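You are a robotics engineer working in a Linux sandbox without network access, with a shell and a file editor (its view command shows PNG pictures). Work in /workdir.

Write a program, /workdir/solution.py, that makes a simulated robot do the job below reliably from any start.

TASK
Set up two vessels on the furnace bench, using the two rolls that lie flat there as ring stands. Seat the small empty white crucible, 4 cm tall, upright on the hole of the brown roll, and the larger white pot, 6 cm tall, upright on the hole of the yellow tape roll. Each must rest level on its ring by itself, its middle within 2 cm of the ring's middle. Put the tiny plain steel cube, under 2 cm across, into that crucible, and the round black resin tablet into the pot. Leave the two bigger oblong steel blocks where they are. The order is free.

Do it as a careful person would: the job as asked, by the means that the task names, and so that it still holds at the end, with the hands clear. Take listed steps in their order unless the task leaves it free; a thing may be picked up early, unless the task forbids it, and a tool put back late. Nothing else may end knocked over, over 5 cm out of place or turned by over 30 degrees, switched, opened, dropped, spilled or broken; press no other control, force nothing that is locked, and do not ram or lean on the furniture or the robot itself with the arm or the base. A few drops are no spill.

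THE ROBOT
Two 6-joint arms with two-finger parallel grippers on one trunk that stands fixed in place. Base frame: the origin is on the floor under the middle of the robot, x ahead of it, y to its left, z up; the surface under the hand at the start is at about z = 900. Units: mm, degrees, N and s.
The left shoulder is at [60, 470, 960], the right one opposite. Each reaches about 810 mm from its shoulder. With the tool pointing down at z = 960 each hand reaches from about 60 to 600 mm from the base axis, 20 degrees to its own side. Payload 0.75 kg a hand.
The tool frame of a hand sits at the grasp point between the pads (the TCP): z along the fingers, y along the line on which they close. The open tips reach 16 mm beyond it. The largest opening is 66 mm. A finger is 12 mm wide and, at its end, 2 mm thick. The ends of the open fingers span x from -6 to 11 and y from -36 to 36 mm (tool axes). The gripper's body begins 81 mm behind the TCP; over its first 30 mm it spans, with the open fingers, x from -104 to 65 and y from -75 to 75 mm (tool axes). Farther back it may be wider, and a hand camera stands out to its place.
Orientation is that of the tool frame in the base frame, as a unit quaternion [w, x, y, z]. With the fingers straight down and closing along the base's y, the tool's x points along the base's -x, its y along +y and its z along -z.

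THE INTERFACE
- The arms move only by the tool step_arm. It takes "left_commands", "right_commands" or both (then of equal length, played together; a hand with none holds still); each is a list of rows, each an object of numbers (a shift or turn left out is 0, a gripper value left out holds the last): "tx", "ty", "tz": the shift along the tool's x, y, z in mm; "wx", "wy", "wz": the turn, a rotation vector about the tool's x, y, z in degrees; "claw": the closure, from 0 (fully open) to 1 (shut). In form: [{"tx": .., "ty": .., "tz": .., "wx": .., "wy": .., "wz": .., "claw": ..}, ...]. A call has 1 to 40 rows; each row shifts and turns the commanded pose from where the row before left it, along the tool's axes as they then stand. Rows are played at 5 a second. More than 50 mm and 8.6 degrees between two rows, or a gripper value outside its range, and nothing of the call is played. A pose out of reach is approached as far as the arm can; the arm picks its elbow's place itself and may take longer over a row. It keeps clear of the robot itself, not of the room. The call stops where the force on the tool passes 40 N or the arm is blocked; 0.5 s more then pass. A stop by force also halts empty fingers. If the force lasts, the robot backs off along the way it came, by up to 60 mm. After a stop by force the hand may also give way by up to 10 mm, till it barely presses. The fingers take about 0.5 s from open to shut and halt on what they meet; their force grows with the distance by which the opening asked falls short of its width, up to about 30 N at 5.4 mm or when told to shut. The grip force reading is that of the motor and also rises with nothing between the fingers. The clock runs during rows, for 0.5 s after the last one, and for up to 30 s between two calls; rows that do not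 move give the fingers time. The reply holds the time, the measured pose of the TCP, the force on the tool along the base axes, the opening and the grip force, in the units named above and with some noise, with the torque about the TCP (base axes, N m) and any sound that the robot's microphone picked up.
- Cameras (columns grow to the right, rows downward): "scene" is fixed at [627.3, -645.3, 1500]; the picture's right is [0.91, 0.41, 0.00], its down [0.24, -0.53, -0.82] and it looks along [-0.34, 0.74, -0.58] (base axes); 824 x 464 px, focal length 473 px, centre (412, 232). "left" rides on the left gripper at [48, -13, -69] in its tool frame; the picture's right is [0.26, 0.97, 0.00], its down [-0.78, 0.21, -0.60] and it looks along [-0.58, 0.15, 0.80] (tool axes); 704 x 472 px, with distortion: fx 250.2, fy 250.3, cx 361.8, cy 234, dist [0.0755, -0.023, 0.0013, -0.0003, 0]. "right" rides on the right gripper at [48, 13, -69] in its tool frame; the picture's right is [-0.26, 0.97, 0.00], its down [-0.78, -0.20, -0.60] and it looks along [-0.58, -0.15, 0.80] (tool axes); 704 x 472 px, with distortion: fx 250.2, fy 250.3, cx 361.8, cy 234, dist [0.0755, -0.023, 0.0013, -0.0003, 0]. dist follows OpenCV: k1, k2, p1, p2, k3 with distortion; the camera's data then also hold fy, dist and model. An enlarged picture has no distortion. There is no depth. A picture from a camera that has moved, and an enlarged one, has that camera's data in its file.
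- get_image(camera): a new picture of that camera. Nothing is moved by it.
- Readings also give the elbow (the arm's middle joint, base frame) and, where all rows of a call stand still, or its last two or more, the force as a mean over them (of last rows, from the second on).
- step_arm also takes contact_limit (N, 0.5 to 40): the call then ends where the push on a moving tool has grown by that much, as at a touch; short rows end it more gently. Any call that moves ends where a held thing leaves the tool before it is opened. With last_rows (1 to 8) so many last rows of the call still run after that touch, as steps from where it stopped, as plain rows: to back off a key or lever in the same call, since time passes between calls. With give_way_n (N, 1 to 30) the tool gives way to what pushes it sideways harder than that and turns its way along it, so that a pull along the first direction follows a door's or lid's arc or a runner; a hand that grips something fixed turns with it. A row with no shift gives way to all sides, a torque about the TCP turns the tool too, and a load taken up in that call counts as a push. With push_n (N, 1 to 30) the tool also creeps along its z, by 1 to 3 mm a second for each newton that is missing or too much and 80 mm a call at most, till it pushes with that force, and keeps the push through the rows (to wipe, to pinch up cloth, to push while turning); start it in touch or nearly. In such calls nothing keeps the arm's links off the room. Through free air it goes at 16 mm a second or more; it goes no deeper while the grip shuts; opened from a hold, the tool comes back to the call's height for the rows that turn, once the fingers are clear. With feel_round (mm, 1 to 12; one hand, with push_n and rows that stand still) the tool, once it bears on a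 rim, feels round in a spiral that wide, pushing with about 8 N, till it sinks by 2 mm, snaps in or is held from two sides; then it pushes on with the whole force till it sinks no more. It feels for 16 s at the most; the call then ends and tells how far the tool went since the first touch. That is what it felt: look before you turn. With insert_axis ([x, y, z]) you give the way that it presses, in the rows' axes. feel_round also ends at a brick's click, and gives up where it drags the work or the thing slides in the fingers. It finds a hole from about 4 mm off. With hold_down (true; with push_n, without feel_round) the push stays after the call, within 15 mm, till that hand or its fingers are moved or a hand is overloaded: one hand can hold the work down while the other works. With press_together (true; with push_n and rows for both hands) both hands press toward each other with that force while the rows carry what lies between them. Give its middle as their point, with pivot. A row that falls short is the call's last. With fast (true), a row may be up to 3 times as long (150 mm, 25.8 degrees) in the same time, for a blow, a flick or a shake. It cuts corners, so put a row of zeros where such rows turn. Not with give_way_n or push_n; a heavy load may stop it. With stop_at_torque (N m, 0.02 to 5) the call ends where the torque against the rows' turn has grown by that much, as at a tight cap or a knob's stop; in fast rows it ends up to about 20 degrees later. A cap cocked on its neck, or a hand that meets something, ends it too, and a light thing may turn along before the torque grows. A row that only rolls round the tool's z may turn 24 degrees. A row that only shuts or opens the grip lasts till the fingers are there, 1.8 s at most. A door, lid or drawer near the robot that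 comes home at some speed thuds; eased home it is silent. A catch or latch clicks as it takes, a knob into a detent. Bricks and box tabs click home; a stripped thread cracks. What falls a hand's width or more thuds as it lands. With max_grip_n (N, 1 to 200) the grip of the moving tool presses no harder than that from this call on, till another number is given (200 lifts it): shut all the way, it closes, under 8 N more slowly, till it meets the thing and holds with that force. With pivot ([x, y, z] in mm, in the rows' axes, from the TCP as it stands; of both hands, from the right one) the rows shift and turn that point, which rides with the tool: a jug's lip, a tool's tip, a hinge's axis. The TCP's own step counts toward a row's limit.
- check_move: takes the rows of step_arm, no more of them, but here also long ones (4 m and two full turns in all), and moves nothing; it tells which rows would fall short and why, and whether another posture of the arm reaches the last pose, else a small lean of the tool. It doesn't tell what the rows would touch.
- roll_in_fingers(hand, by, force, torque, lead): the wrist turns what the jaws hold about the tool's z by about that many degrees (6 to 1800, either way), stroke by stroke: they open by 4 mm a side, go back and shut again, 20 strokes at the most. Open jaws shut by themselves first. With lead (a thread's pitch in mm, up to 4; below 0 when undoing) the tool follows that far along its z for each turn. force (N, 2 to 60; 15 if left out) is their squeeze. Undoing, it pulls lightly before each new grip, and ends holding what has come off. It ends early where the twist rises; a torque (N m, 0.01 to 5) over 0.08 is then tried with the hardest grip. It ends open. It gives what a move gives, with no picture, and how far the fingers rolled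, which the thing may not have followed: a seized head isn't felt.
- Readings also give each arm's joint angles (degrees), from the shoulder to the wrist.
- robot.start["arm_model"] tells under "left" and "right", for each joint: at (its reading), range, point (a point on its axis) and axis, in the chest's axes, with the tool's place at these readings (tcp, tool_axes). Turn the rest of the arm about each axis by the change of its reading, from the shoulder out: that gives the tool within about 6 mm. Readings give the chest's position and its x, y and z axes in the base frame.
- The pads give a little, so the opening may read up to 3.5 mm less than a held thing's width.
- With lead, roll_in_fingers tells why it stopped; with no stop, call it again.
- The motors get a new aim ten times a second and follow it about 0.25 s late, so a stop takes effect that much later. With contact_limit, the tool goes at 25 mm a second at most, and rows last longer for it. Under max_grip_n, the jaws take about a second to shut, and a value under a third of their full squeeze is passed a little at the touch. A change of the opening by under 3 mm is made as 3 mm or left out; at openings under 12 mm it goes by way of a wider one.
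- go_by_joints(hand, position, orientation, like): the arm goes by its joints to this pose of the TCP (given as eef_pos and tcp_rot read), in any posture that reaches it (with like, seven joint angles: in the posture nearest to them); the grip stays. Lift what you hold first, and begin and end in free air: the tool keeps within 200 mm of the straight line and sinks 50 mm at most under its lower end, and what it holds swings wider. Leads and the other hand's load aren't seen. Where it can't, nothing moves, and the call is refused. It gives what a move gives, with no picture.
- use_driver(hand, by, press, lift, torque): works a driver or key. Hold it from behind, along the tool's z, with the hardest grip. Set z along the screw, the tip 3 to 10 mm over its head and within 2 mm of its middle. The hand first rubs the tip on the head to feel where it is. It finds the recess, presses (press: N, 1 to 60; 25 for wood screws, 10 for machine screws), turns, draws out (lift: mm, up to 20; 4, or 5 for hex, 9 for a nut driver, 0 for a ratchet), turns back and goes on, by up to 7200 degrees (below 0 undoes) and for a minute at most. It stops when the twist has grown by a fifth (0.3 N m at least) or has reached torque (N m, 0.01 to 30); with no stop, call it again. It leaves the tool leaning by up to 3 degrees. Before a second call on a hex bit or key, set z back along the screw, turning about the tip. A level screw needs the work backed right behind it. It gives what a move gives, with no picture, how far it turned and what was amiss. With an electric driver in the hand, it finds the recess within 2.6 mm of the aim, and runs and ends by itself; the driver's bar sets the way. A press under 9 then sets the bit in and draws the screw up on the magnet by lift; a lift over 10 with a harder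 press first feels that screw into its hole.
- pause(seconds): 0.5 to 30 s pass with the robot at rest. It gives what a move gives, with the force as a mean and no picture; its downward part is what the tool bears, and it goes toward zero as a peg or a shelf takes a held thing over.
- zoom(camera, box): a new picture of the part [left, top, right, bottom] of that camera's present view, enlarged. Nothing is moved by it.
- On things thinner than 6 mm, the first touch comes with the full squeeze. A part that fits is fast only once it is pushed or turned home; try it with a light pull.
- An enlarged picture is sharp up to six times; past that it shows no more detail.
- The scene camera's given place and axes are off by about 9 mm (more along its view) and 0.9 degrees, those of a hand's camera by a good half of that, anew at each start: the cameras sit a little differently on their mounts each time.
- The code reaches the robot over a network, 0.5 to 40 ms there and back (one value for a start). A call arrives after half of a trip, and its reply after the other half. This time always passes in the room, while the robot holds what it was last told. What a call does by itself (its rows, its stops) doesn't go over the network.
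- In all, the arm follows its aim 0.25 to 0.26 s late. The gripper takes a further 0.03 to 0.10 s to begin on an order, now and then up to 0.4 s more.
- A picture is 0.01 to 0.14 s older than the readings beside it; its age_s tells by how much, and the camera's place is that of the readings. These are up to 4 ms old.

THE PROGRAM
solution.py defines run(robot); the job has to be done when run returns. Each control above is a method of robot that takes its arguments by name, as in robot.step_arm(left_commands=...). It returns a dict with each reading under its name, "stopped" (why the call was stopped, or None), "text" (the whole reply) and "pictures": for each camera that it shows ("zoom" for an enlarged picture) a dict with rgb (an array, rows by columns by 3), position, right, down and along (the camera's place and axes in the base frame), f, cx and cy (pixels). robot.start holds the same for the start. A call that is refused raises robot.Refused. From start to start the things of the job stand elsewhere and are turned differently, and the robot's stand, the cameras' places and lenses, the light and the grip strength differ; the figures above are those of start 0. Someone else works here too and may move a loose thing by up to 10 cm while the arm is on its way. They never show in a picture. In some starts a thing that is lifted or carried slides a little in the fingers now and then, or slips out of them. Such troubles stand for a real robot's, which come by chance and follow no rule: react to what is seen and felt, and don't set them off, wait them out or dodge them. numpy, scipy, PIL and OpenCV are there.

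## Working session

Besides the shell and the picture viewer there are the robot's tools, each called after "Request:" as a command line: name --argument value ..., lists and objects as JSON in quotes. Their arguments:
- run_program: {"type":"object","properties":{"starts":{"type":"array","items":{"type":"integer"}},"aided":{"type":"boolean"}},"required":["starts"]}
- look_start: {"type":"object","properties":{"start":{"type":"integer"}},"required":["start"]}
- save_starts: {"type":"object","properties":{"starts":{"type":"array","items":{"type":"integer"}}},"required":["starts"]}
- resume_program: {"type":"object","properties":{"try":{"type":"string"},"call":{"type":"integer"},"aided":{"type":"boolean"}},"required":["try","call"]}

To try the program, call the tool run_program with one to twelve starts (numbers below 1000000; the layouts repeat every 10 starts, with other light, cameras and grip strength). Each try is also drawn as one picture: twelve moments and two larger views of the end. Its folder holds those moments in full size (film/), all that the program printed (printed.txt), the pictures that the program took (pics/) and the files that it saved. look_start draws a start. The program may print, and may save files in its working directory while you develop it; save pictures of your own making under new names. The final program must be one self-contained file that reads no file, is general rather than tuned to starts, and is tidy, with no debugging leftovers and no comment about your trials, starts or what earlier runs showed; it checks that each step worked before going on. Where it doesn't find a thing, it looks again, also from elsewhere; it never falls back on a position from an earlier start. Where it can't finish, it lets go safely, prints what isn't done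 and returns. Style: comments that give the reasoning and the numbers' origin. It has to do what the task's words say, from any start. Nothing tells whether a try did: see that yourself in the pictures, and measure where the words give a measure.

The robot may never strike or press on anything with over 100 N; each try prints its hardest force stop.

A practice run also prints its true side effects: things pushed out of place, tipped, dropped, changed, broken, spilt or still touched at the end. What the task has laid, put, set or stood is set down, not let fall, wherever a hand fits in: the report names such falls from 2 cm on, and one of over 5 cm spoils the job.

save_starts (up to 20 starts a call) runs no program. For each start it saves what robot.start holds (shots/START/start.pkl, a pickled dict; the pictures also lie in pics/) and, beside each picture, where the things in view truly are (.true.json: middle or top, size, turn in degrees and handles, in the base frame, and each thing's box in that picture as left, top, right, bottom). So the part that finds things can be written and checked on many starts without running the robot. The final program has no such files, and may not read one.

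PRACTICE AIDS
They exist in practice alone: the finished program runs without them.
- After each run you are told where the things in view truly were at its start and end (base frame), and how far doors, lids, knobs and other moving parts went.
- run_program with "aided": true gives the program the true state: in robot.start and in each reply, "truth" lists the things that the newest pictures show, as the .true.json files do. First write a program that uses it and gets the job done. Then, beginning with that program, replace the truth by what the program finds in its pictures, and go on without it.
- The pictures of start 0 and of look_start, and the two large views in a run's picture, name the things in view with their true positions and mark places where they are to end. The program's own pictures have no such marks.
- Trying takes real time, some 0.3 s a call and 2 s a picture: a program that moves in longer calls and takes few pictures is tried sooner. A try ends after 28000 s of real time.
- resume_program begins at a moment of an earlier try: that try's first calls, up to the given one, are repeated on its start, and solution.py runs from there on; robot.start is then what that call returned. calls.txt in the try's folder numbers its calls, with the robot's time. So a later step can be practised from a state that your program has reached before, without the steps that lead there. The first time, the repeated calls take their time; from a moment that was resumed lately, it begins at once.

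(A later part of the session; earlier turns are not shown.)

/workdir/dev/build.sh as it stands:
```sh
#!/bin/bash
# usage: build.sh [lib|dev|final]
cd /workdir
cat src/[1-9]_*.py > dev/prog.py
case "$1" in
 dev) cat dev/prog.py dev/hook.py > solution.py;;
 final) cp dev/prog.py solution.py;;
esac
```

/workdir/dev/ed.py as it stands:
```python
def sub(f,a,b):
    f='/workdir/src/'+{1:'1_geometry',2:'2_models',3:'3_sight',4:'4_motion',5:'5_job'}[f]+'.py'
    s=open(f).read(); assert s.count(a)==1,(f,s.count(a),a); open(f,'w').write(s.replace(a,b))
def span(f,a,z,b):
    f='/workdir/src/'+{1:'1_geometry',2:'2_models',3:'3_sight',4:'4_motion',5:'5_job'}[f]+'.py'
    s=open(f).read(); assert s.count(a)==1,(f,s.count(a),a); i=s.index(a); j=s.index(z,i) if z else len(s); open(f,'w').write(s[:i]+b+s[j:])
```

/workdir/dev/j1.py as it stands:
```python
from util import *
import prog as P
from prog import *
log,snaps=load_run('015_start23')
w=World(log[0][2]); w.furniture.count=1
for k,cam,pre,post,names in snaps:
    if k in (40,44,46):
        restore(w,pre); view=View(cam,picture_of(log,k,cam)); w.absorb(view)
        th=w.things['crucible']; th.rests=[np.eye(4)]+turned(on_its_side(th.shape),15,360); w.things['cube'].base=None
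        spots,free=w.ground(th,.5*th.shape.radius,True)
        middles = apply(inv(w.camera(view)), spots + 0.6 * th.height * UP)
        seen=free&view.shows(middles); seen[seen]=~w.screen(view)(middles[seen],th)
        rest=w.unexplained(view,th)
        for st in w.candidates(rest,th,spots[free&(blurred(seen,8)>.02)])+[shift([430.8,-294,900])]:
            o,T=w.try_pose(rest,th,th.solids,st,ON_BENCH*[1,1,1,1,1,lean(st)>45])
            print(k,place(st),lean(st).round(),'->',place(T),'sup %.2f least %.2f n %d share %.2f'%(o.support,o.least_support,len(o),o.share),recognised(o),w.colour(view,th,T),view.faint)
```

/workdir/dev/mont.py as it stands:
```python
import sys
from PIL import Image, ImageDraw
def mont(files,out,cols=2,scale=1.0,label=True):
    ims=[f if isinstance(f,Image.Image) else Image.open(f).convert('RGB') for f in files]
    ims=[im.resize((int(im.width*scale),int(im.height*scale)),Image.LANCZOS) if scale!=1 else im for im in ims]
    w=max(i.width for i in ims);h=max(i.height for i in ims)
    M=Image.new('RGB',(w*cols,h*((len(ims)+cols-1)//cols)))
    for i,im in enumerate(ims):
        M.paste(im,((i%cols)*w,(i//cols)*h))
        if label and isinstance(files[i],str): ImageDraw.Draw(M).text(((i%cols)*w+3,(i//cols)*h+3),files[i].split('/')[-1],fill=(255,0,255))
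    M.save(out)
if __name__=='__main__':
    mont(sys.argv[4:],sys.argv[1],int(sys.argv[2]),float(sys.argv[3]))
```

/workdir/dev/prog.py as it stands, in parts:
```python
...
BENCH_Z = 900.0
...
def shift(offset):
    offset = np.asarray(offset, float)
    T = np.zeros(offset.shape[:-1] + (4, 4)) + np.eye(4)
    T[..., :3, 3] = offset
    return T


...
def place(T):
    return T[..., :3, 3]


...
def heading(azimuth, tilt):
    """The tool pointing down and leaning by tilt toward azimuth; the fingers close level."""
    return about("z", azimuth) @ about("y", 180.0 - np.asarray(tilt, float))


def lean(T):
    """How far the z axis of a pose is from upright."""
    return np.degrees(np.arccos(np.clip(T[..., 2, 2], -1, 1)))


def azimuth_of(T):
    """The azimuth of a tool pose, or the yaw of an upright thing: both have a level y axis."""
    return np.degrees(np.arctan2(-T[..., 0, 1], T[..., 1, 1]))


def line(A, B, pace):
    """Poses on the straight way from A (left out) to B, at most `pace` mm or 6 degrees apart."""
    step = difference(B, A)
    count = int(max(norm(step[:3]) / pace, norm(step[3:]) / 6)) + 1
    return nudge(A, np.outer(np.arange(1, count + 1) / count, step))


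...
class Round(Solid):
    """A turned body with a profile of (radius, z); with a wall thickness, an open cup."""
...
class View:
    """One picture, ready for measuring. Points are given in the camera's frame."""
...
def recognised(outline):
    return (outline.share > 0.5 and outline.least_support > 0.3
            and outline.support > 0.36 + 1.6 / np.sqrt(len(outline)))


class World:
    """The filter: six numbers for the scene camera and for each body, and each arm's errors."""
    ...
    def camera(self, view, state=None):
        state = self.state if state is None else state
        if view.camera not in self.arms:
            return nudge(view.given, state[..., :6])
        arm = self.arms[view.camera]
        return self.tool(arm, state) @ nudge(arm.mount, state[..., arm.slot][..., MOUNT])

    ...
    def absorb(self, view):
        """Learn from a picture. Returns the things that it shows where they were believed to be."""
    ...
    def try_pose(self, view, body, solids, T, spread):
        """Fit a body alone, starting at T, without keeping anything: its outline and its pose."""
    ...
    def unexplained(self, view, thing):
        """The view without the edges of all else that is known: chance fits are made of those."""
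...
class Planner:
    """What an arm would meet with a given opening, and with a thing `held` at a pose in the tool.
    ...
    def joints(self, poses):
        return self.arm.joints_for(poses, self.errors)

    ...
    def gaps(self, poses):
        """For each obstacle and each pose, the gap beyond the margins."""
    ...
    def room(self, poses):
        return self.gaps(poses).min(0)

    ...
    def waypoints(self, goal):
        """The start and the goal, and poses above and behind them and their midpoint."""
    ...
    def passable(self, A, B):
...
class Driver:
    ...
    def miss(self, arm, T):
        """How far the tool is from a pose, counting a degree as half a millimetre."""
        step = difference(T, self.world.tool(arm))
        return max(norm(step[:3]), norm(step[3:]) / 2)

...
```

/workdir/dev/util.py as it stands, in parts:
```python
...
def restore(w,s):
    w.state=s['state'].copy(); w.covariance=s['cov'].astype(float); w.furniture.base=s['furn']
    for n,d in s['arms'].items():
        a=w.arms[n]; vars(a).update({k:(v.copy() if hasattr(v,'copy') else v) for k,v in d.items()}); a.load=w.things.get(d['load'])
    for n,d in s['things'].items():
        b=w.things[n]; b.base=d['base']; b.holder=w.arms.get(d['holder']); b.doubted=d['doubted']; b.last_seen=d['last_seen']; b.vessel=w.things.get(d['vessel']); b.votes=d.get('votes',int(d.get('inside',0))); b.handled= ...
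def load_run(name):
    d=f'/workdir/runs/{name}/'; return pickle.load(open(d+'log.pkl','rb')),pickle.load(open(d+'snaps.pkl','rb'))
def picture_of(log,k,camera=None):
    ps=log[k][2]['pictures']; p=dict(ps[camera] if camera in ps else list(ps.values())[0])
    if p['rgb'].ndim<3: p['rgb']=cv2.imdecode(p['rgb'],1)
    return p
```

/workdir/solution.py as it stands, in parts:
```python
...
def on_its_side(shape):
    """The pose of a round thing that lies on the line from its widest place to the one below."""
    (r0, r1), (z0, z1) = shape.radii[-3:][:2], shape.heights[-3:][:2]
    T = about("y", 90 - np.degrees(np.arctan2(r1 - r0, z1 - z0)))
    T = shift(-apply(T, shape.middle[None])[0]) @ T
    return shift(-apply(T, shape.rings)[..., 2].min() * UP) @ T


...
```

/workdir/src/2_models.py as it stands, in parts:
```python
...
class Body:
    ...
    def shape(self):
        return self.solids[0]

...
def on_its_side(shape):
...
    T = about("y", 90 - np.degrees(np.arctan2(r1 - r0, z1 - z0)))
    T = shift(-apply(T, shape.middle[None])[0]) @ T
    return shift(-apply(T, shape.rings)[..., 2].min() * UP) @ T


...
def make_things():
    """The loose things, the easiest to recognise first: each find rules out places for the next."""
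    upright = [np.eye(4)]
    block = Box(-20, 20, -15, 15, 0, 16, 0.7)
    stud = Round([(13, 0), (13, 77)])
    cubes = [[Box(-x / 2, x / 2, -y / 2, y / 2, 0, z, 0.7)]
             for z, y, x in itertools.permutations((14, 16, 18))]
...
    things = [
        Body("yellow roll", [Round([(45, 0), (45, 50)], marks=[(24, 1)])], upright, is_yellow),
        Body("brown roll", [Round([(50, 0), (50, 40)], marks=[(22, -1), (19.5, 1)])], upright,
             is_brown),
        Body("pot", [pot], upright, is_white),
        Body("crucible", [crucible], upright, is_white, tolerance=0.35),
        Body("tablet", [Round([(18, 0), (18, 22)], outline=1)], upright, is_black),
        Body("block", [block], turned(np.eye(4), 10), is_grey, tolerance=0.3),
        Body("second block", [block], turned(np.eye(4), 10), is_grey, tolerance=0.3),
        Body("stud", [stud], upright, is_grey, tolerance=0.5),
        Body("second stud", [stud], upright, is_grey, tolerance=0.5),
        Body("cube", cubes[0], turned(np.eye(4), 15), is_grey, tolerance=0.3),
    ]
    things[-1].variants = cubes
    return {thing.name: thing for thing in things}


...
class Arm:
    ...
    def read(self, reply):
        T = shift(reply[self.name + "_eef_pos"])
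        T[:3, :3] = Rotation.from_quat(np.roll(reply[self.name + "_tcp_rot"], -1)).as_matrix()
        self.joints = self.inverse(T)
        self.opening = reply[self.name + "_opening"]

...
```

```bash
cd /workdir; cp -r src src_bak4; cd dev; export OMP_NUM_THREADS=1 OPENBLAS_NUM_THREADS=1; python3 - <<'E'
from ed import *
span(2,'    pot = Round(','    things = [','''    pot = Round([(28, 0), (32, 60)], wall=3, rim=-1, marks=[(29, 1)])
    crucible = Round([(13, 0), (19.9, 15), (22.9, 40)], wall=2.2, rim=-1, marks=[(20.7, 1)])
''')
sub(2,'''    """The pose of a round thing that lies on the line from its widest place to the one below."""
    (r0, r1), (z0, z1) = shape.radii[-3:][:2], shape.heights[-3:][:2]
''','''    """The pose of a round thing that lies on the uppermost stretch of its wall."""
    (r0, r1), (z0, z1) = shape.radii[-2:], shape.heights[-2:]
''')
E
./build.sh lib; python3 j1.py | grep -v " 85.0 "; grep -n "crucib\|##\|MOVE\|CLAW" ../runs/015_start25/trace.txt | cut -c1-200 | sed -n 30,130p
```

```text
40 [ 430.78 -294.11  900.  ] 0.0 -> [ 430.48 -294.22  900.03] sup 0.45 least 0.36 n 226 share 1.00 False [0.23 0.27 0.34] 0.016973142
40 [ 479.07 -330.69  917.97] 83.0 -> [ 478.39 -332.    917.97] sup 0.14 least 0.00 n 181 share 0.74 False [0.04 0.04 0.07] 0.016973142
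40 [ 561.08 -224.38  917.97] 83.0 -> [ 561.08 -224.38  917.97] sup 0.00 least 0.00 n 44 share 0.29 False [nan nan nan] 0.016973142
40 [ 466.19 -344.46  917.97] 83.0 -> [ 465.32 -345.73  917.97] sup 0.15 least 0.01 n 155 share 0.60 False [0.1  0.11 0.09] 0.016973142
40 [ 461.49 -294.1   917.97] 83.0 -> [ 461.17 -295.16  917.99] sup 0.34 least 0.20 n 112 share 1.00 False [-0.2  -0.21 -0.25] 0.016973142
40 [ 430.8 -294.   900. ] 0.0 -> [ 430.56 -294.18  900.02] sup 0.47 least 0.38 n 225 share 1.00 False [0.23 0.27 0.33] 0.016973142
44 [ 440.41 -266.44  917.97] 83.0 -> [ 440.56 -267.19  917.99] sup 0.51 least 0.37 n 85 share 0.61 False [-0.06 -0.04 -0.01] 0.017003477
44 [ 435.42 -278.94  917.97] 83.0 -> [ 435.11 -278.76  918.  ] sup 0.49 least 0.40 n 71 share 0.48 False [nan nan nan] 0.017003477
44 [ 535.34 -179.05  917.97] 83.0 -> [ 535.21 -178.99  917.97] sup 0.14 least 0.00 n 29 share 0.34 False [nan nan nan] 0.017003477
44 [ 507.84 -184.06  917.97] 83.0 -> [ 507.84 -184.06  917.97] sup 0.00 least 0.00 n 31 share 0.37 False [nan nan nan] 0.017003477
44 [ 407.86 -216.62  933.97] 83.0 -> [ 407.86 -216.62  933.97] sup 0.00 least 0.00 n 37 share 0.36 False [nan nan nan] 0.017003477
44 [ 430.8 -294.   900. ] 0.0 -> [ 431.62 -294.87  900.06] sup 0.68 least 0.63 n 134 share 0.49 False [0.17 0.21 0.31] 0.017003477
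46 [ 433.33 -293.84  900.  ] 0.0 -> [ 432.56 -293.93  899.97] sup 0.33 least 0.24 n 135 share 0.72 False [-0.    0.02  0.03] 0.017165227
46 [ 398.33 -486.63  917.97] 83.0 -> [ 398.69 -483.95  917.96] sup 0.04 least 0.00 n 28 share 0.26 False [nan nan nan] 0.017165227
46 [ 448.33 -298.83  900.  ] 0.0 -> [ 448.86 -299.22  899.99] sup 0.10 least 0.05 n 164 share 1.00 False [-0.19 -0.19 -0.18] 0.017165227
46 [ 336.72 -600.49  917.97] 83.0 -> [ 336.56 -600.94  917.98] sup 0.36 least 0.11 n 44 share 0.69 False [-0.48 -0.4  -0.45] 0.017165227
46 [ 393.34 -499.14  917.97] 83.0 -> [ 393.34 -499.14  917.97] sup 0.00 least 0.00 n 25 share 0.23 False [nan nan nan] 0.017165227
46 [ 430.8 -294.   900. ] 0.0 -> [ 430.92 -294.11  899.97] sup 0.41 least 0.29 n 135 share 0.70 False [0.02 0.06 0.14] 0.017165227
50:29 MOVE right 27 to [424.1 -195.4 967.9] az -15 t 55 miss [-0.1 2. 1.9 0.4 -0.5 0.] q [110. -67. 59. 113.] F 14 
51:30 LOOK right 250 brown 0.38/8; crucib 0.52/189 | new [] | dtool [0.3 -0.5 -1. 0.1 0.2 -0.]
52:30  true crucible [465.0, -211.0, 920.0] tilt 0 z [900.0, 940.0] est [467.3 -207.1 920.4] lean 0.1
53:31 MOVE right 5 to [439.7 -199.7 956.4] az -15 t 55 miss [-1.2 2. 0.8 0.6 -0.1 0.1] q [110. -68. 56. 114.] F 12 
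54:32 MOVE right 1 to [439.7 -199.7 956.4] az -15 t 55 miss [0.3 1.3 1. 0.4 -0.1 0.2] q [110. -69. 56. 113.] F 7 
55:33 LOOK right 250 crucib 0.49/212 | new [] | dtool [0.1 0.1 -0.1 0. 0.2 0.]
56:33  true crucible [465.0, -211.0, 920.0] tilt 0 z [900.0, 940.0] est [467.3 -207. 920.5] lean 0.1
57:34 MOVE right 6 to [459.4 -204.9 942.1] az -15 t 55 miss [-1.4 -0.1 -0.8 -0.2 0.3 0.2] q [109. -71. 54. 114.] F 13 
58:35 MOVE right 1 to [459.4 -204.9 942.1] az -15 t 55 miss [0.4 -0.3 -0. -0.2 0.1 -0.2] q [109. -71. 54. 114.] F 13 
59:36 LOOK right 250 crucib 0.58/256 | new [] | dtool [-0.1 0.1 -0.1 -0. 0. 0.]
60:36  true crucible [465.0, -211.0, 920.0] tilt 0 z [900.0, 940.0] est [467.3 -207.1 920.5] lean 0.1
61:37 CLAW right 0.0 -> 42.5 13.2
62:38 MOVE right 6 to [456.2 -203.9 967.5] az -15 t 55 miss [-0.3 -1. -3.5 -0.4 0.3 -0.1] q [107. -68. 56. 110.] F 10 
63:39 LOOK right 250 crucib 0.62/241 | new [] | dtool [-0. -0. -0. 0. 0. -0.]
64:39  true crucible [460.0, -211.0, 942.0] tilt 1 z [921.0, 962.0] est [462.2 -206.7 942.4] lean 0.3
66:40 MOVE right 17 to [573.3 31.6 999.3] az 30 t 55 miss [-0.9 -1. -3.6 -0.7 0.2 -0.4] q [46. -28. 38. 35.] F 30 
67:41 LOOK right 250 brown 0.94/285; crucib 0.60/243 | new [] | dtool [1.3 -0.1 -0.7 0. -0.3 0.]
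68:41  true crucible [578.0, 30.0, 973.0] tilt 1 z [953.0, 994.0] est [579.8 33.5 973.2] lean 0.7
70:42 MOVE right 2 to [576.2 33.1 989.3] az 30 t 55 miss [0.6 0.4 1.7 0.6 -0. -0.1] q [45. -27. 36. 35.] F 14 
71:43 LOOK right 250 brown 0.92/292; crucib 0.60/244 | new [] | dtool [0.2 0. -0.1 0. -0.1 -0.]
72:43  true crucible [581.0, 33.0, 969.0] tilt 0 z [949.0, 990.0] est [582.6 36.9 969.1] lean 0.5
74:44 MOVE right 4 to [580. 35.2 972.3] az 30 t 55 miss [0.6 -0.5 -1.5 -0.2 0.3 -0.2] q [45. -28. 35. 36.] F 22 
75:45 LOOK right 250 brown 0.83/339; crucib 0.55/194 | new [] | dtool [-0. 0.3 -0.2 -0.1 0. -0.]
76:45  true crucible [585.0, 34.0, 949.0] tilt 1 z [929.0, 970.0] est [586.3 37.9 948.7] lean 0.5
78:46 MOVE right 6 to [580.1 35. 957.3] az 30 t 55 miss [1.2 1.6 7. 0.1 -1.1 0.6] q [47. -30. 32. 37.] F 20 
79:48 LOOK right 250 crucib 0.39/177?; brown 0.67/330 | new [] | dtool [-0. -0.1 0.2 0.1 -0.1 0.]
80:48  true crucible [585.0, 35.0, 945.0] tilt 3 z [923.0, 966.0] est [588. 40.2 942.4] lean 1.2
82:49 MOVE right 2 to [583.1 37.1 966.6] az 30 t 53 miss [0.3 -0.2 -1. 0.1 -0.1 0.1] q [41. -24. 38. 32.] F 30 
83:50 MOVE right 5 to [583.1 37.1 953.6] az 30 t 53 miss [1. 1. 9.7 0.2 -0.9 -0.] q [41. -25. 37. 33.] F 11 
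84:52 LOOK right 250 brown 0.77/337; crucib 0.42/184 | new [] | dtool [-0.1 0. -0.1 0.1 -0. 0.]
85:52  true crucible [585.0, 35.0, 945.0] tilt 8 z [920.0, 969.0] est [586.9 39.4 947.5] lean 1.9
87:53 CLAW right 59.2 -> 59.0 0.2
88:54 MOVE right 9 to [553.1 19.4 991.3] az 30 t 54 miss [0.2 0.3 -8.8 -1. 0.3 0.2] q [57. -29. 34. 38.] F 30 
89:55 LOOK right 250 brown 0.88/262; crucib 0.56/145 | new [] | dtool [0.9 1.2 0. -0.1 0. 0.1]
90:55  true crucible [585.0, 35.0, 944.0] tilt 9 z [920.0, 969.0] est [587.9 40.2 944.6] lean 6.3
91:55 ## left hand: the crucible to the brown roll
92:56 MOVE right 21 to [220. -469.9 1120.] az -0 t 0 miss [-5.1 -2. 2.1 0.8 -1.7 0.] q [111. -0. 106. 0.] F 9 
93:57 CLAW left 66.0 -> 66.0 0.1
94:58 MOVE left 23 to [543.6 43.1 991.3] az 1 t 56 miss [-7.4 -10.9 -4.8 -0.4 -0. -0.7] q [62. 51. 53. -82.] F 23 
95:59 LOOK left 250 brown 0.91/263; crucib 0.56/135 | new [] | dtool [2.6 3.6 -1.7 0.6 -0.1 0.2]
96:59  true crucible [585.0, 35.0, 944.0] tilt 9 z [920.0, 969.0] est [588.7 40.1 944.6] lean 6.5
97:60 MOVE left 5 to [560.9 42.4 979.9] az 1 t 55 miss [-0.8 -2. -2. 0.1 -0.1 -0.3] q [58. 49. 52. -80.] F 24 
98:61 MOVE left 1 to [560.9 42.4 979.9] az 1 t 55 miss [-0.3 -0.7 -0.9 -0. 0.2 0.2] q [58. 49. 52. -80.] F 9 
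99:62 LOOK left 250 brown 0.77/270; crucib 0.58/159 | new [] | dtool [0.1 0. 0.5 -0. -0.1 -0.1]
100:62  true crucible [585.0, 35.0, 944.0] tilt 9 z [920.0, 969.0] est [588.7 40.1 944.5] lean 6.6
101:63 MOVE left 6 to [581.6 41.7 965.7] az 1 t 55 miss [0.2 0.1 -1.1 0.1 0.1 -0.2] q [53. 48. 51. -77.] F 27 
102:64 LOOK left 250 brown 0.81/313; crucib 0.85/82 | new [] | dtool [0.4 0.6 0.4 -0. 0. -0.1]
103:64  true crucible [585.0, 35.0, 944.0] tilt 9 z [920.0, 969.0] est [588.7 40. 944.6] lean 6.7
104:65 CLAW left 0.0 -> 43.0 14.0
105:66 MOVE left 6 to [578.7 41.9 991.2] az 1 t 55 miss [-1. -2.1 -12.8 0.8 0.5 0.1] q [51. 46. 54. -75.] F 9 
106:67 LOOK left 250 brown 0.89/308; crucib 0.82/98 | new [] | dtool [-0. -0.1 -0.1 0. -0. -0.]
107:67  true crucible [581.0, 33.0, 957.0] tilt 4 z [935.0, 980.0] est [583.7 38.7 957.5] lean 5.9
109:68 MOVE left 2 to [572.5 39.9 997.6] az 0 t 59 miss [-0.8 0.2 -4.4 0.1 0.4 0.2] q [53. 52. 55. -76.] F 15 
110:69 LOOK left 250 brown 0.91/273; crucib 0.76/136 | new [] | dtool [0.2 0.3 -0.1 0.1 -0. -0.]
111:69  true crucible [576.0, 35.0, 972.0] tilt 2 z [951.0, 993.0] est [578.5 40.3 972.5] lean 0.7
113:70 MOVE left 2 to [576.4 40. 987.7] az 0 t 59 miss [0.5 -0.4 8.6 -0.7 -0.4 -0.3] q [52. 53. 54. -77.] F 14 
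114:71 MOVE left 2 to [576.4 40. 987.7] az 0 t 59 miss [0.6 0.3 2.2 -0.2 -0.3 -0.] q [53. 53. 54. -77.] F 4 
115:72 MOVE left 1 to [576.4 40. 987.7] az 0 t 59 miss [-0. -0.2 -0.6 0.2 0.1 0.2] q [52. 53. 55. -77.] F 28 
116:73 LOOK left 250 brown 0.90/289; crucib 0.78/130 | new [] | dtool [-0.2 0.1 0.1 0. -0. 0.]
117:73  true crucible [581.0, 35.0, 966.0] tilt 2 z [945.0, 987.0] est [583. 40. 966.6] lean 0.3
119:74 MOVE left 4 to [581.1 40.1 970.8] az 0 t 59 miss [-0.3 -0.5 2.3 -0.1 -0.3 0.] q [53. 55. 53. -79.] F 7 
120:75 MOVE left 1 to [581.1 40.1 970.8] az 0 t 59 miss [-0.3 0.4 -2.1 -0. 0.4 0.1] q [53. 54. 53. -79.] F 10 
121:76 MOVE left 1 to [581.1 40.1 970.8] az -0 t 59 miss [0.4 -0. -1.1 -0.1 0.2 -0.1] q [53. 54. 53. -79.] F 6 
122:77 LOOK left 250 brown 0.69/311; crucib 0.86/79 | new [] | dtool [-0. 0.2 0.1 -0.1 0. 0.]
123:77  true crucible [586.0, 35.0, 949.0] tilt 2 z [928.0, 970.0] est [588.4 40. 949.] lean 0.1
125:78 MOVE left 6 to [580.7 40. 955.7] az -0 t 59 miss [0.4 -0.6 10. -0.3 -1. -0.1] q [54. 56. 52. -81.] F 10 
126:80 LOOK left 250 brown 0.74/312; crucib 0.86/71 | new [] | dtool [-0. 0.1 -0.3 -0. 0.1 -0.]
127:80  true crucible [587.0, 34.0, 945.0] tilt 2 z [924.0, 966.0] est [588.6 39.6 945.7] lean 1.6
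129:81 CLAW left 59.2 -> 59.5 0.1
130:82 MOVE left 9 to [542.2 39.9 988.] az -0 t 60 miss [0. -0.5 -1. 0. -0.2 -0.3] q [64. 59. 53. -85.] F 27 
131:83 LOOK left 250 brown 0.92/238; crucib 0.64/143 | new [] | dtool [-0.1 0.1 -0.3 0.1 -0.1 0.]
132:83  true crucible [586.0, 34.0, 945.0] tilt 3 z [923.0, 967.0] est [588.1 39.8 945.3] lean 4.0
133:83 ## left hand: the crucible to the brown roll
134:84 CLAW left 66.0 -> 66.0 0.1
135:85 MOVE left 1 to [539.9 40.2 989.5] az -0 t 59 miss [-0.5 0.9 -1.6 0.5 0.2 0.] q [63. 56. 54. -83.] F 9 
136:86 LOOK left 250 brown 0.92/214; crucib 0.60/148 | new [] | dtool [-0.2 -0.2 -0.3 0. -0. -0.]
137:86  true crucible [586.0, 34.0, 945.0] tilt 3 z [923.0, 967.0] est [588.1 39.8 945.4] lean 4.2
138:87 MOVE left 5 to [557. 40. 979.2] az -0 t 59 miss [0.5 0.8 2.5 0.1 -0. 0.4] q [59. 56. 54. -82.] F 24 
139:88 MOVE left 1 to [557. 40. 979.2] az -0 t 59 miss [0.5 -0.6 -0. -0.3 -0.2 -0.2] q [60. 56. 53. -82.] F 28 
140:89 LOOK left 250 brown 0.93/243; crucib 0.60/165 | new [] | dtool [0.1 0.3 0.4 -0. -0. -0.]
141:89  true crucible [586.0, 34.0, 945.0] tilt 3 z [923.0, 967.0] est [588.2 39.7 945.4] lean 4.3
142:90 MOVE left 6 to [578.5 39.8 966.3] az -0 t 59 miss [-0.7 0.3 1.3 -0.1 -0. 0.1] q [55. 55. 52. -80.] F 26 
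143:91 MOVE left 1 to [578.5 39.8 966.3] az -0 t 59 miss [0.2 0.5 1.4 -0.1 -0. 0.] q [54. 55. 52. -80.] F 20 
144:92 MOVE left 1 to [578.5 39.8 966.3] az -0 t 59 miss [0.6 0.1 1.1 0.1 -0.2 -0.1] q [54. 55. 52. -80.] F 17 
145:93 LOOK left 250 brown 0.65/303; crucib 0.58/195 | new [] | dtool [0. 0.2 -0.1 -0.1 0. -0.]
146:93  true crucible [586.0, 34.0, 945.0] tilt 3 z [923.0, 967.0] est [588.2 39.6 945.3] lean 4.4
147:94 CLAW left 0.0 -> 42.5 13.3
148:95 MOVE left 6 to [574.6 39.4 991.7] az -1 t 59 miss [-0.3 -0.3 -7.2 0.5 0.4 -0.] q [53. 53. 54. -76.] F 10 
149:96 LOOK left 250 brown 0.79/297; crucib 0.59/234 | new [] | dtool [-0.3 0.5 -0. 0.1 -0. 0.]
150:96  true crucible [581.0, 33.0, 963.0] tilt 3 z [942.0, 984.0] est [582.5 39.3 963.1] lean 4.4
152:97 MOVE left 3 to [574.5 44.1 999.5] az -15 t 55 miss [1.3 -1.1 0.9 -0.2 -0.1 0.1] q [61. 39. 41. -57.] F 29 
153:98 LOOK left 250 brown 0.97/279; crucib 0.60/236 | new [] | dtool [-0.1 0.1 0.2 0. -0.1 -0.]
154:98  true crucible [581.0, 34.0, 978.0] tilt 1 z [957.0, 999.0] est [582.3 40.7 978.5] lean 0.4
156:99 MOVE left 3 to [577.7 43.3 989.5] az -15 t 55 miss [-0.1 -0.2 4.9 -0.6 -0.2 -0.1] q [62. 39. 39. -58.] F 4 
157:100 MOVE left 1 to [577.7 43.3 989.5] az -15 t 55 miss [-0. 0.1 1.6 0.1 -0.4 0.1] q [62. 40. 40. -58.] F 9 
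158:101 LOOK left 250 brown 0.94/279; crucib 0.58/236 | new [] | dtool [0.2 0.1 0.2 0. -0.1 -0.]
159:101  true crucible [583.0, 35.0, 968.0] tilt 1 z [948.0, 989.0] est [584.5 41.1 968.8] lean 0.4
161:102 MOVE left 4 to [581.8 42.2 972.5] az -15 t 55 miss [-0.2 -0.8 -0.4 0.2 0. -0.1] q [62. 41. 38. -60.] F 12 
162:103 LOOK left 250 brown 0.77/317; crucib 0.51/193 | new [] | dtool [0.1 0.4 -0.2 -0. 0.1 -0.]
163:103  true crucible [586.0, 33.0, 949.0] tilt 2 z [928.0, 970.0] est [588. 39.2 949.6] lean 0.2
165:104 MOVE left 6 to [581.7 42.2 957.5] az -15 t 55 miss [1. -1.3 9. -0.3 -0.8 -0.6] q [63. 43. 36. -62.] F 14 
```

```bash
cd /workdir/dev; export OMP_NUM_THREADS=1 OPENBLAS_NUM_THREADS=1; cat > j1.py <<'E'
from util import *
import prog as P
from prog import *
log,snaps=load_run('015_start23')
w=World(log[0][2]); w.furniture.count=1
for k,cam,pre,post,names in snaps:
    if k in (40,44,46,54,56):
        restore(w,pre); view=View(cam,picture_of(log,k,cam)); w.absorb(view)
        th=w.things['crucible']; w.things['cube'].base=None; th.base=None
        rest=w.unexplained(view,th)
        a=w.arms[cam]; J=(place(w.camera(view,w.state+1e-3*np.eye(len(w.state))))-place(w.camera(view)))/1e-3
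        print('cam sd',np.sqrt(np.diag(J.T@w.covariance@J)),place(w.camera(view)),[t['centre'] for t in log[k][2]['truth'] if t['name']=='crucible'])
        for sz in(.3,2,4):
            o,T=w.try_pose(rest,th,th.solids,shift([430.8,-294,900]),np.array([5,5,sz,.1,.1,0]))
            print(k,sz,'->',place(T),'sup %.2f least %.2f n %d share %.2f'%(o.support,o.least_support,len(o),o.share),recognised(o))
E
python3 j1.py; sed -i "s/^ims=.*/ims=[show('015_start23',40,T0=shift([430.8,-294,900])),show('015_start23',46,T0=shift([430.8,-294,900])),show('015_start25',45),show('015_start25',48),show('015_start25',52),show('015_start25',55)]/" j2.py; python3 j2.py
```

```text
cam sd [3.85 3.99 1.29] [ 453.91 -278.5  1073.55] [[427.0, -294.0, 920.0]]
40 0.3 -> [ 430.56 -294.18  900.02] sup 0.47 least 0.38 n 225 share 1.00 False
40 2 -> [ 431.03 -294.29  901.59] sup 0.49 least 0.44 n 225 share 1.00 True
40 4 -> [ 431.21 -294.33  902.22] sup 0.50 least 0.44 n 225 share 1.00 True
cam sd [3.72 3.73 1.23] [ 418.4  -200.65 1073.45] [[427.0, -294.0, 920.0]]
44 0.3 -> [ 431.62 -294.87  900.06] sup 0.68 least 0.63 n 134 share 0.49 False
44 2 -> [ 431.52 -294.16  901.59] sup 0.68 least 0.63 n 134 share 0.49 False
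44 4 -> [ 431.45 -293.71  902.58] sup 0.67 least 0.63 n 134 share 0.49 False
cam sd [3.8  3.95 1.19] [ 482.49 -330.1  1133.13] [[427.0, -294.0, 920.0]]
46 0.3 -> [ 430.92 -294.11  899.97] sup 0.41 least 0.29 n 135 share 0.70 False
46 2 -> [ 430.77 -293.95  898.83] sup 0.41 least 0.32 n 135 share 0.70 False
46 4 -> [ 430.3  -293.44  894.62] sup 0.45 least 0.40 n 135 share 0.70 False
cam sd [3.65 3.59 0.52] [ 353.42 -195.52 1084.73] [[427.0, -294.0, 920.0]]
54 0.3 -> [ 431.02 -294.92  900.14] sup 0.79 least 0.72 n 188 share 1.00 True
54 2 -> [ 430.26 -293.82  902.07] sup 0.79 least 0.71 n 188 share 1.00 True
54 4 -> [ 430.1  -293.6   902.44] sup 0.79 least 0.71 n 188 share 1.00 True
cam sd [3.67 3.69 0.69] [ 417.84 -298.75 1086.55] [[427.0, -294.0, 920.0]]
56 0.3 -> [ 430.94 -294.32  900.09] sup 0.66 least 0.63 n 146 share 0.86 True
56 2 -> [ 430.94 -294.29  900.7 ] sup 0.68 least 0.64 n 146 share 0.86 True
56 4 -> [ 430.93 -294.29  900.79] sup 0.66 least 0.62 n 146 share 0.86 True
```

View /workdir/v/a.png

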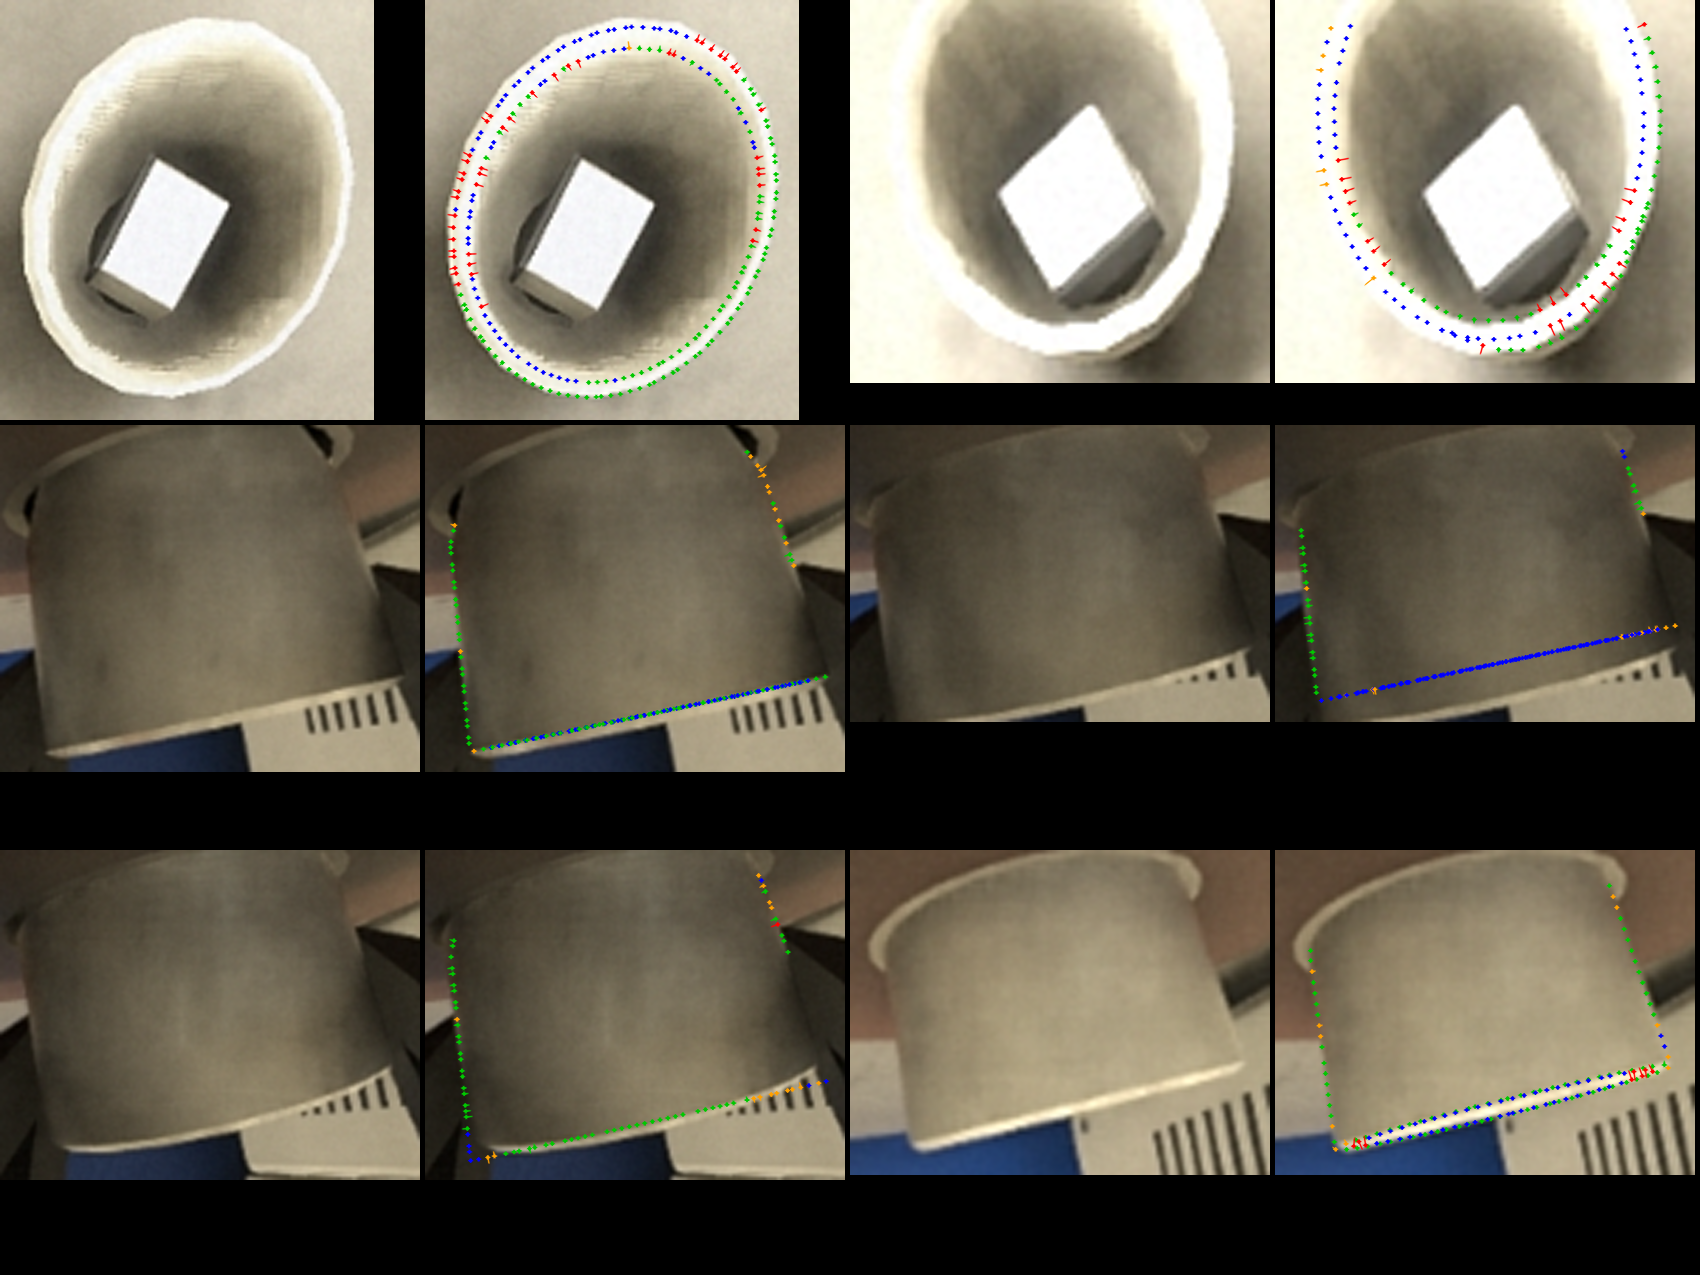

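```bash
cd /workdir; python3 - <<'E'
import glob,re
for f in sorted(glob.glob('runs/01[2-5]*/trace.txt')):
    L=open(f).read().split('\n'); on=False; out=[]
    for l in L:
        if '##' in l and 'hand:' in l:
            on='crucible to the brown' in l
            if on: out.append('\n   '+l.split('## ')[1][:5])
        if not on: continue
        m=re.search(r'MOVE .* to \[(.*?)\] az (\S+) t (\S+) miss \[(.*?)\]',l)
        if m: mv=m
        if 'CLAW' in l and out and 'P' in ''.join(out[-3:]): out.append('| open')
        m=re.search(r'true crucible \[(.*?)\] tilt (\d+).*lean (\S+)',l)
        if m:
            z=float(m.group(1).split(',')[2]); miss=[float(x) for x in mv.group(4).split()]
            if z<953 and z>940 and abs(float(mv.group(1).split()[2])-960)<60 and float(m.group(1).split(',')[1])>-150:
                out.append(('P' if miss[2]>4.5 else '')+'z%d t%s e%s (t%s %s)'%(z,m.group(2),m.group(3),mv.group(3),','.join('%.1f'%x for x in miss[:3])))
    print(f.split('/')[1],' '.join(out))
E
```

```text
013_start0 
   right z950 t1 e0.6 (t45 -0.3,-0.4,-0.1) Pz945 t1 e0.5 (t45 0.2,0.7,9.9) | open z945 t1 e2.1 (t46 -1.2,-0.9,2.8)
013_start1 
013_start2 
   right z950 t0 e0.5 (t46 0.4,-0.1,-0.7) Pz945 t2 e1.4 (t46 0.7,1.3,7.6) | open z945 t2 e2.7 (t47 0.6,0.0,-0.2)
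013_start3 
   right z952 t0 e0.2 (t54 -0.4,0.5,0.9) Pz945 t1 e0.3 (t54 0.1,0.4,5.9) | open z944 t1 e1.8 (t55 -0.9,-0.8,-12.6)
013_start4 
   right z950 t1 e0.4 (t19 -0.1,-0.7,-0.8) Pz945 t3 e0.2 (t18 0.5,0.4,7.7) | open z945 t3 e2.2 (t19 0.8,-0.8,0.1)
013_start5 
   right z950 t1 e0.5 (t57 0.9,-0.2,-0.9) z949 t1 e0.4 (t57 -0.0,0.1,-1.1) Pz945 t1 e0.5 (t57 0.2,0.1,9.2) | open z945 t1 e2.7 (t58 -0.4,1.5,-0.1)
013_start6 
   right z950 t1 e0.4 (t40 0.4,0.4,-0.6) Pz945 t2 e1.3 (t40 1.7,2.3,7.4) | open z945 t2 e1.4 (t42 -0.8,-0.5,-7.7)
013_start8 
   right z948 t1 e0.6 (t58 2.6,2.6,-2.5) 
   right 
   right z948 t3 e0.8 (t61 -0.2,-2.1,-3.2) z951 t1 e0.3 (t58 0.3,0.0,0.5) 
   right z944 t11 e10.2 (t70 0.2,-1.3,-2.8) z944 t11 e10.1 (t70 -0.9,-0.3,1.2) z950 t7 e0.7 (t64 0.8,-0.4,-0.8) z951 t8 e0.4 (t64 -0.3,0.4,-0.3) Pz947 t8 e6.9 (t64 1.4,-0.7,10.2) Pz945 t2 e2.4 (t58 1.9,1.2,7.4) Pz946 t1 e1.1 (t57 0.9,1.1,9.5) | open z944 t5 e5.3 (t58 1.3,0.5,4.5) 
   right z944 t5 e6.0 (t69 3.6,-0.1,-1.2) z944 t5 e6.0 (t70 1.0,-1.4,-0.3) z944 t5 e6.0 (t70 -0.4,0.6,-0.4) z944 t5 e6.0 (t70 -0.7,0.4,-1.2) z944 t5 e6.0 (t70 1.1,-0.4,2.0) z944 t5 e6.0 (t70 -0.2,0.4,1.3) z949 t1 e0.3 (t65 -0.3,-0.4,-1.5) z949 t1 e0.4 (t66 -1.2,0.0,-1.2) z950 t1 e0.2 (t66 0.4,-1.5,-0.8) Pz952 t3 e2.2 (t65 1.8,0.8,9.6) Pz946 t2 e1.2 (t69 1.6,1.1,7.8) | open z945 t1 e1.2 (t69 -0.2,1.5,2.1)
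013_start9 
   right z948 t1 e0.1 (t30 0.0,-1.0,-2.2) z950 t0 e0.3 (t29 0.1,0.5,-0.7) Pz945 t1 e0.5 (t29 2.2,1.1,7.8) | open z945 t1 e0.4 (t30 0.0,0.2,-7.4)
014_start0 
   right z951 t1 e0.4 (t45 0.2,0.0,0.9) Pz945 t1 e0.7 (t45 1.2,1.8,9.0) | open z945 t2 e3.1 (t46 0.2,-0.8,-0.6) 
   right z945 t2 e3.2 (t48 0.5,0.1,1.6) z945 t2 e3.2 (t48 -0.1,-0.4,1.5) z945 t2 e3.4 (t48 0.2,0.4,-0.3) z948 t1 e0.3 (t47 -1.3,0.9,-1.6) z949 t0 e0.1 (t46 0.2,-0.3,0.1) Pz946 t1 e1.1 (t46 0.7,1.2,8.4) | open z945 t3 e3.1 (t48 -2.1,-1.1,1.4)
014_start1 
   right
014_start3 
   right z951 t0 e0.2 (t55 -0.2,0.6,-0.7) Pz945 t1 e0.8 (t55 1.2,1.2,8.2) | open z945 t1 e1.6 (t57 -0.7,0.7,-0.4)
014_start8 
   right z950 t0 e0.4 (t60 -0.5,0.1,-0.4) Pz945 t1 e1.0 (t60 0.6,0.3,8.5) | open z944 t1 e1.3 (t61 -1.0,-1.9,-3.6)
015_start20 
   right z951 t1 e0.4 (t45 0.4,0.4,-0.5) Pz945 t4 e3.6 (t45 2.0,1.8,5.7) Pz945 t3 e0.8 (t50 -0.6,1.1,8.7) | open z945 t3 e1.5 (t50 -1.3,-1.7,-3.3)
015_start22 
   right z949 t0 e0.9 (t47 -0.4,0.3,-0.8) Pz945 t1 e2.3 (t47 1.2,1.1,9.7) Pz945 t3 e0.6 (t46 1.4,0.1,9.3) | open z945 t3 e1.0 (t47 -1.0,-0.6,-1.4)
015_start23 
   right 
   right z952 t1 e0.1 (t55 0.2,-0.6,0.8) Pz945 t1 e2.1 (t55 1.1,0.5,8.2) Pz945 t4 e1.9 (t55 0.7,0.5,9.6) | open z945 t4 e2.6 (t56 -0.1,-0.6,-5.8)
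015_start25 
   right z949 t1 e0.5 (t55 0.6,-0.5,-1.5) Pz945 t3 e1.2 (t55 1.2,1.6,7.0) Pz945 t8 e1.9 (t53 1.0,1.0,9.7) | open z944 t9 e6.3 (t54 0.2,0.3,-8.8) 
   left  z944 t9 e6.5 (t56 -7.4,-10.9,-4.8) z944 t9 e6.6 (t55 -0.3,-0.7,-0.9) z944 t9 e6.7 (t55 0.2,0.1,-1.1) z949 t2 e0.1 (t59 0.4,-0.0,-1.1) Pz945 t2 e1.6 (t59 0.4,-0.6,10.0) | open z945 t3 e4.0 (t60 0.0,-0.5,-1.0) 
   left  z945 t3 e4.2 (t59 -0.5,0.9,-1.6) z945 t3 e4.3 (t59 0.5,-0.6,-0.0) z945 t3 e4.4 (t59 0.6,0.1,1.1) z949 t2 e0.2 (t55 -0.2,-0.8,-0.4) Pz945 t2 e0.4 (t55 1.0,-1.3,9.0) | open z945 t2 e0.8 (t55 -0.5,0.9,1.3)
015_start27 
   right z949 t0 e0.6 (t45 -0.8,0.9,-1.1) Pz945 t6 e4.2 (t45 1.5,0.6,9.1) Pz945 t6 e1.1 (t51 1.0,0.4,8.7) | open z944 t4 e2.5 (t52 -1.5,-0.1,-0.6)
015_start28 
   right Pz949 t2 e2.7 (t60 1.3,0.9,7.8) Pz945 t2 e1.4 (t58 1.0,0.1,9.1) | open z944 t3 e2.4 (t59 -2.4,-0.5,-6.6) 
   right z944 t3 e3.6 (t71 -9.9,13.0,-10.0) z944 t3 e3.6 (t71 1.1,-0.1,1.2) z944 t3 e3.6 (t71 -0.1,0.3,-1.5) z950 t1 e0.3 (t72 0.6,0.6,-1.1) Pz945 t1 e1.0 (t71 1.1,-0.2,8.4) | open z945 t1 e0.4 (t72 -1.8,1.1,3.8)
```

```bash
cd /workdir/dev; export OMP_NUM_THREADS=1 OPENBLAS_NUM_THREADS=1; cat > j5.py <<'E'
from util import *
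import prog as P
from prog import *
log,snaps=load_run('015_start23')
w=World(log[0][2])
restore(w,[s for s in snaps if s[0]==89][0][3])
arm=w.arms['right']; pl=Planner(w,arm,arm.opening,bystanders=[w.arms['left']])
goal=shift([220, arm.shoulder[1], BENCH_Z + 220]) @ heading(0, 0)
print(arm.joints,pl.gaps(pl.start[None]).T)
nodes=pl.waypoints(goal)
for n in nodes[2:]:
    poses=np.concatenate([[pl.start],line(pl.start,n,12)]); q=pl.joints(poses)
    print(place(n).round(),azimuth_of(n).round(),(180-lean(n)).round(),pl.passable(pl.start,n),pl.passable(n,goal),'room',pl.room(poses).min().round(),'q',q.min(0)[2:].round(),q.max(0)[2:].round())
E
python3 j5.py
```

```text
[  41.8    37.09   55.15   -9.92   44.15 -160.08] [[20. 20. 20. 20. 20. 20. 20. 20. 20. 20. 20. 20. 20. 20. 20. 20. 20. 20. 20. 20. 20. 20. 20. 20. 20. 20. 20. 20. 20. 20. 20. 20. 20.]]
[ 573.  -33. 1041.] -150.0 46.0 True False room 20.0 q [  49.  -10.   44. -162.] [  55.   -9.   50. -160.]
[ 573.  -33. 1081.] -150.0 46.0 True False room 20.0 q [  38.  -10.   44. -164.] [  55.   -7.   59. -160.]
[ 503.  -33. 1011.] -150.0 46.0 True False room 20.0 q [  55.  -19.   38. -160.] [  75.  -10.   44. -148.]
[ 503.  -33. 1041.] -150.0 46.0 True False room 20.0 q [  55.  -16.   43. -160.] [  70.  -10.   44. -151.]
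[ 503.  -33. 1081.] -150.0 46.0 True False room 20.0 q [  55.  -14.   44. -160.] [  63.  -10.   50. -154.]
[ 503.  -33. 1141.] -150.0 46.0 True False room 20.0 q [  47.  -11.   44. -160.] [  55.  -10.   63. -159.]
[ 423.  -33. 1011.] -150.0 46.0 True False room 20.0 q [  55.  -29.   37. -160.] [  90.  -10.   44. -132.]
[ 423.  -33. 1041.] -150.0 46.0 True False room 20.0 q [  55.  -26.   40. -160.] [  86.  -10.   44. -137.]
[ 423.  -33. 1081.] -150.0 46.0 True False room 20.0 q [  55.  -22.   43. -160.] [  79.  -10.   48. -142.]
[ 423.  -33. 1141.] -150.0 46.0 True False room 20.0 q [  55.  -19.   44. -160.] [  67.  -10.   59. -147.]
[ 220. -470. 1150.] -0.0 0.0 False True room 20.0 q [  55.  -10.   39. -175.] [104.  26. 112. 180.]
[ 220. -470. 1190.] -0.0 0.0 False True room 20.0 q [  55.  -10.   40. -175.] [ 95.  25. 119. 180.]
[ 150. -470. 1120.] -0.0 0.0 False True room 20.0 q [  55.  -10.   38. -178.] [117.  25. 114. 177.]
[ 150. -470. 1150.] -0.0 0.0 False True room 20.0 q [  55.  -10.   39. -178.] [110.  25. 118. 177.]
[ 220. -470. 1120.] -0.0 0.0 False True room 20.0 q [  55.  -10.   39. -175.] [111.  26. 107. 179.]
[ 396. -252. 1095.] -75.0 29.0 False True room 20.0 q [  55.  -10.   40. -175.] [ 96.  25.  73. 180.]
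[ 396. -252. 1135.] -75.0 29.0 False True room 20.0 q [  55.  -10.   41. -174.] [ 88.  24.  80. 181.]
[ 396. -252. 1195.] -75.0 29.0 False True room 20.0 q [  55.  -10.   43. -178.] [ 79.  24.  91. 177.]
[ 326. -252. 1065.] -75.0 29.0 False True room 20.0 q [  55.  -10.   37. -176.] [113.  24.  65. 179.]
[ 326. -252. 1095.] -75.0 29.0 False True room 20.0 q [  55.  -10.   39. -176.] [107.  23.  71. 180.]
[ 326. -252. 1135.] -75.0 29.0 False True room 20.0 q [  55.  -10.   40. -175.] [ 99.  22.  78. 181.]
[ 326. -252. 1195.] -75.0 29.0 False True room 20.0 q [  55.  -10.   42. -178.] [ 88.  22.  89. 178.]
[ 246. -252. 1065.] -75.0 29.0 False True room 20.0 q [  55.  -10.   36. -178.] [123.  20.  65. 178.]
[ 246. -252. 1095.] -75.0 29.0 False True room 20.0 q [  55.  -10.   37. -179.] [117.  19.  70. 178.]
[ 246. -252. 1135.] -75.0 29.0 False True room 20.0 q [  55.  -10.   39. -178.] [109.  18.  77. 179.]
[ 246. -252. 1195.] -75.0 29.0 False True room 20.0 q [  55.  -10.   41. -177.] [ 97.  18.  88. 180.]
[ 246. -252. 1095.] 33.0 29.0 False True room 20.0 q [  55.  -10.   32. -177.] [ 91.  53. 114. 172.]
```

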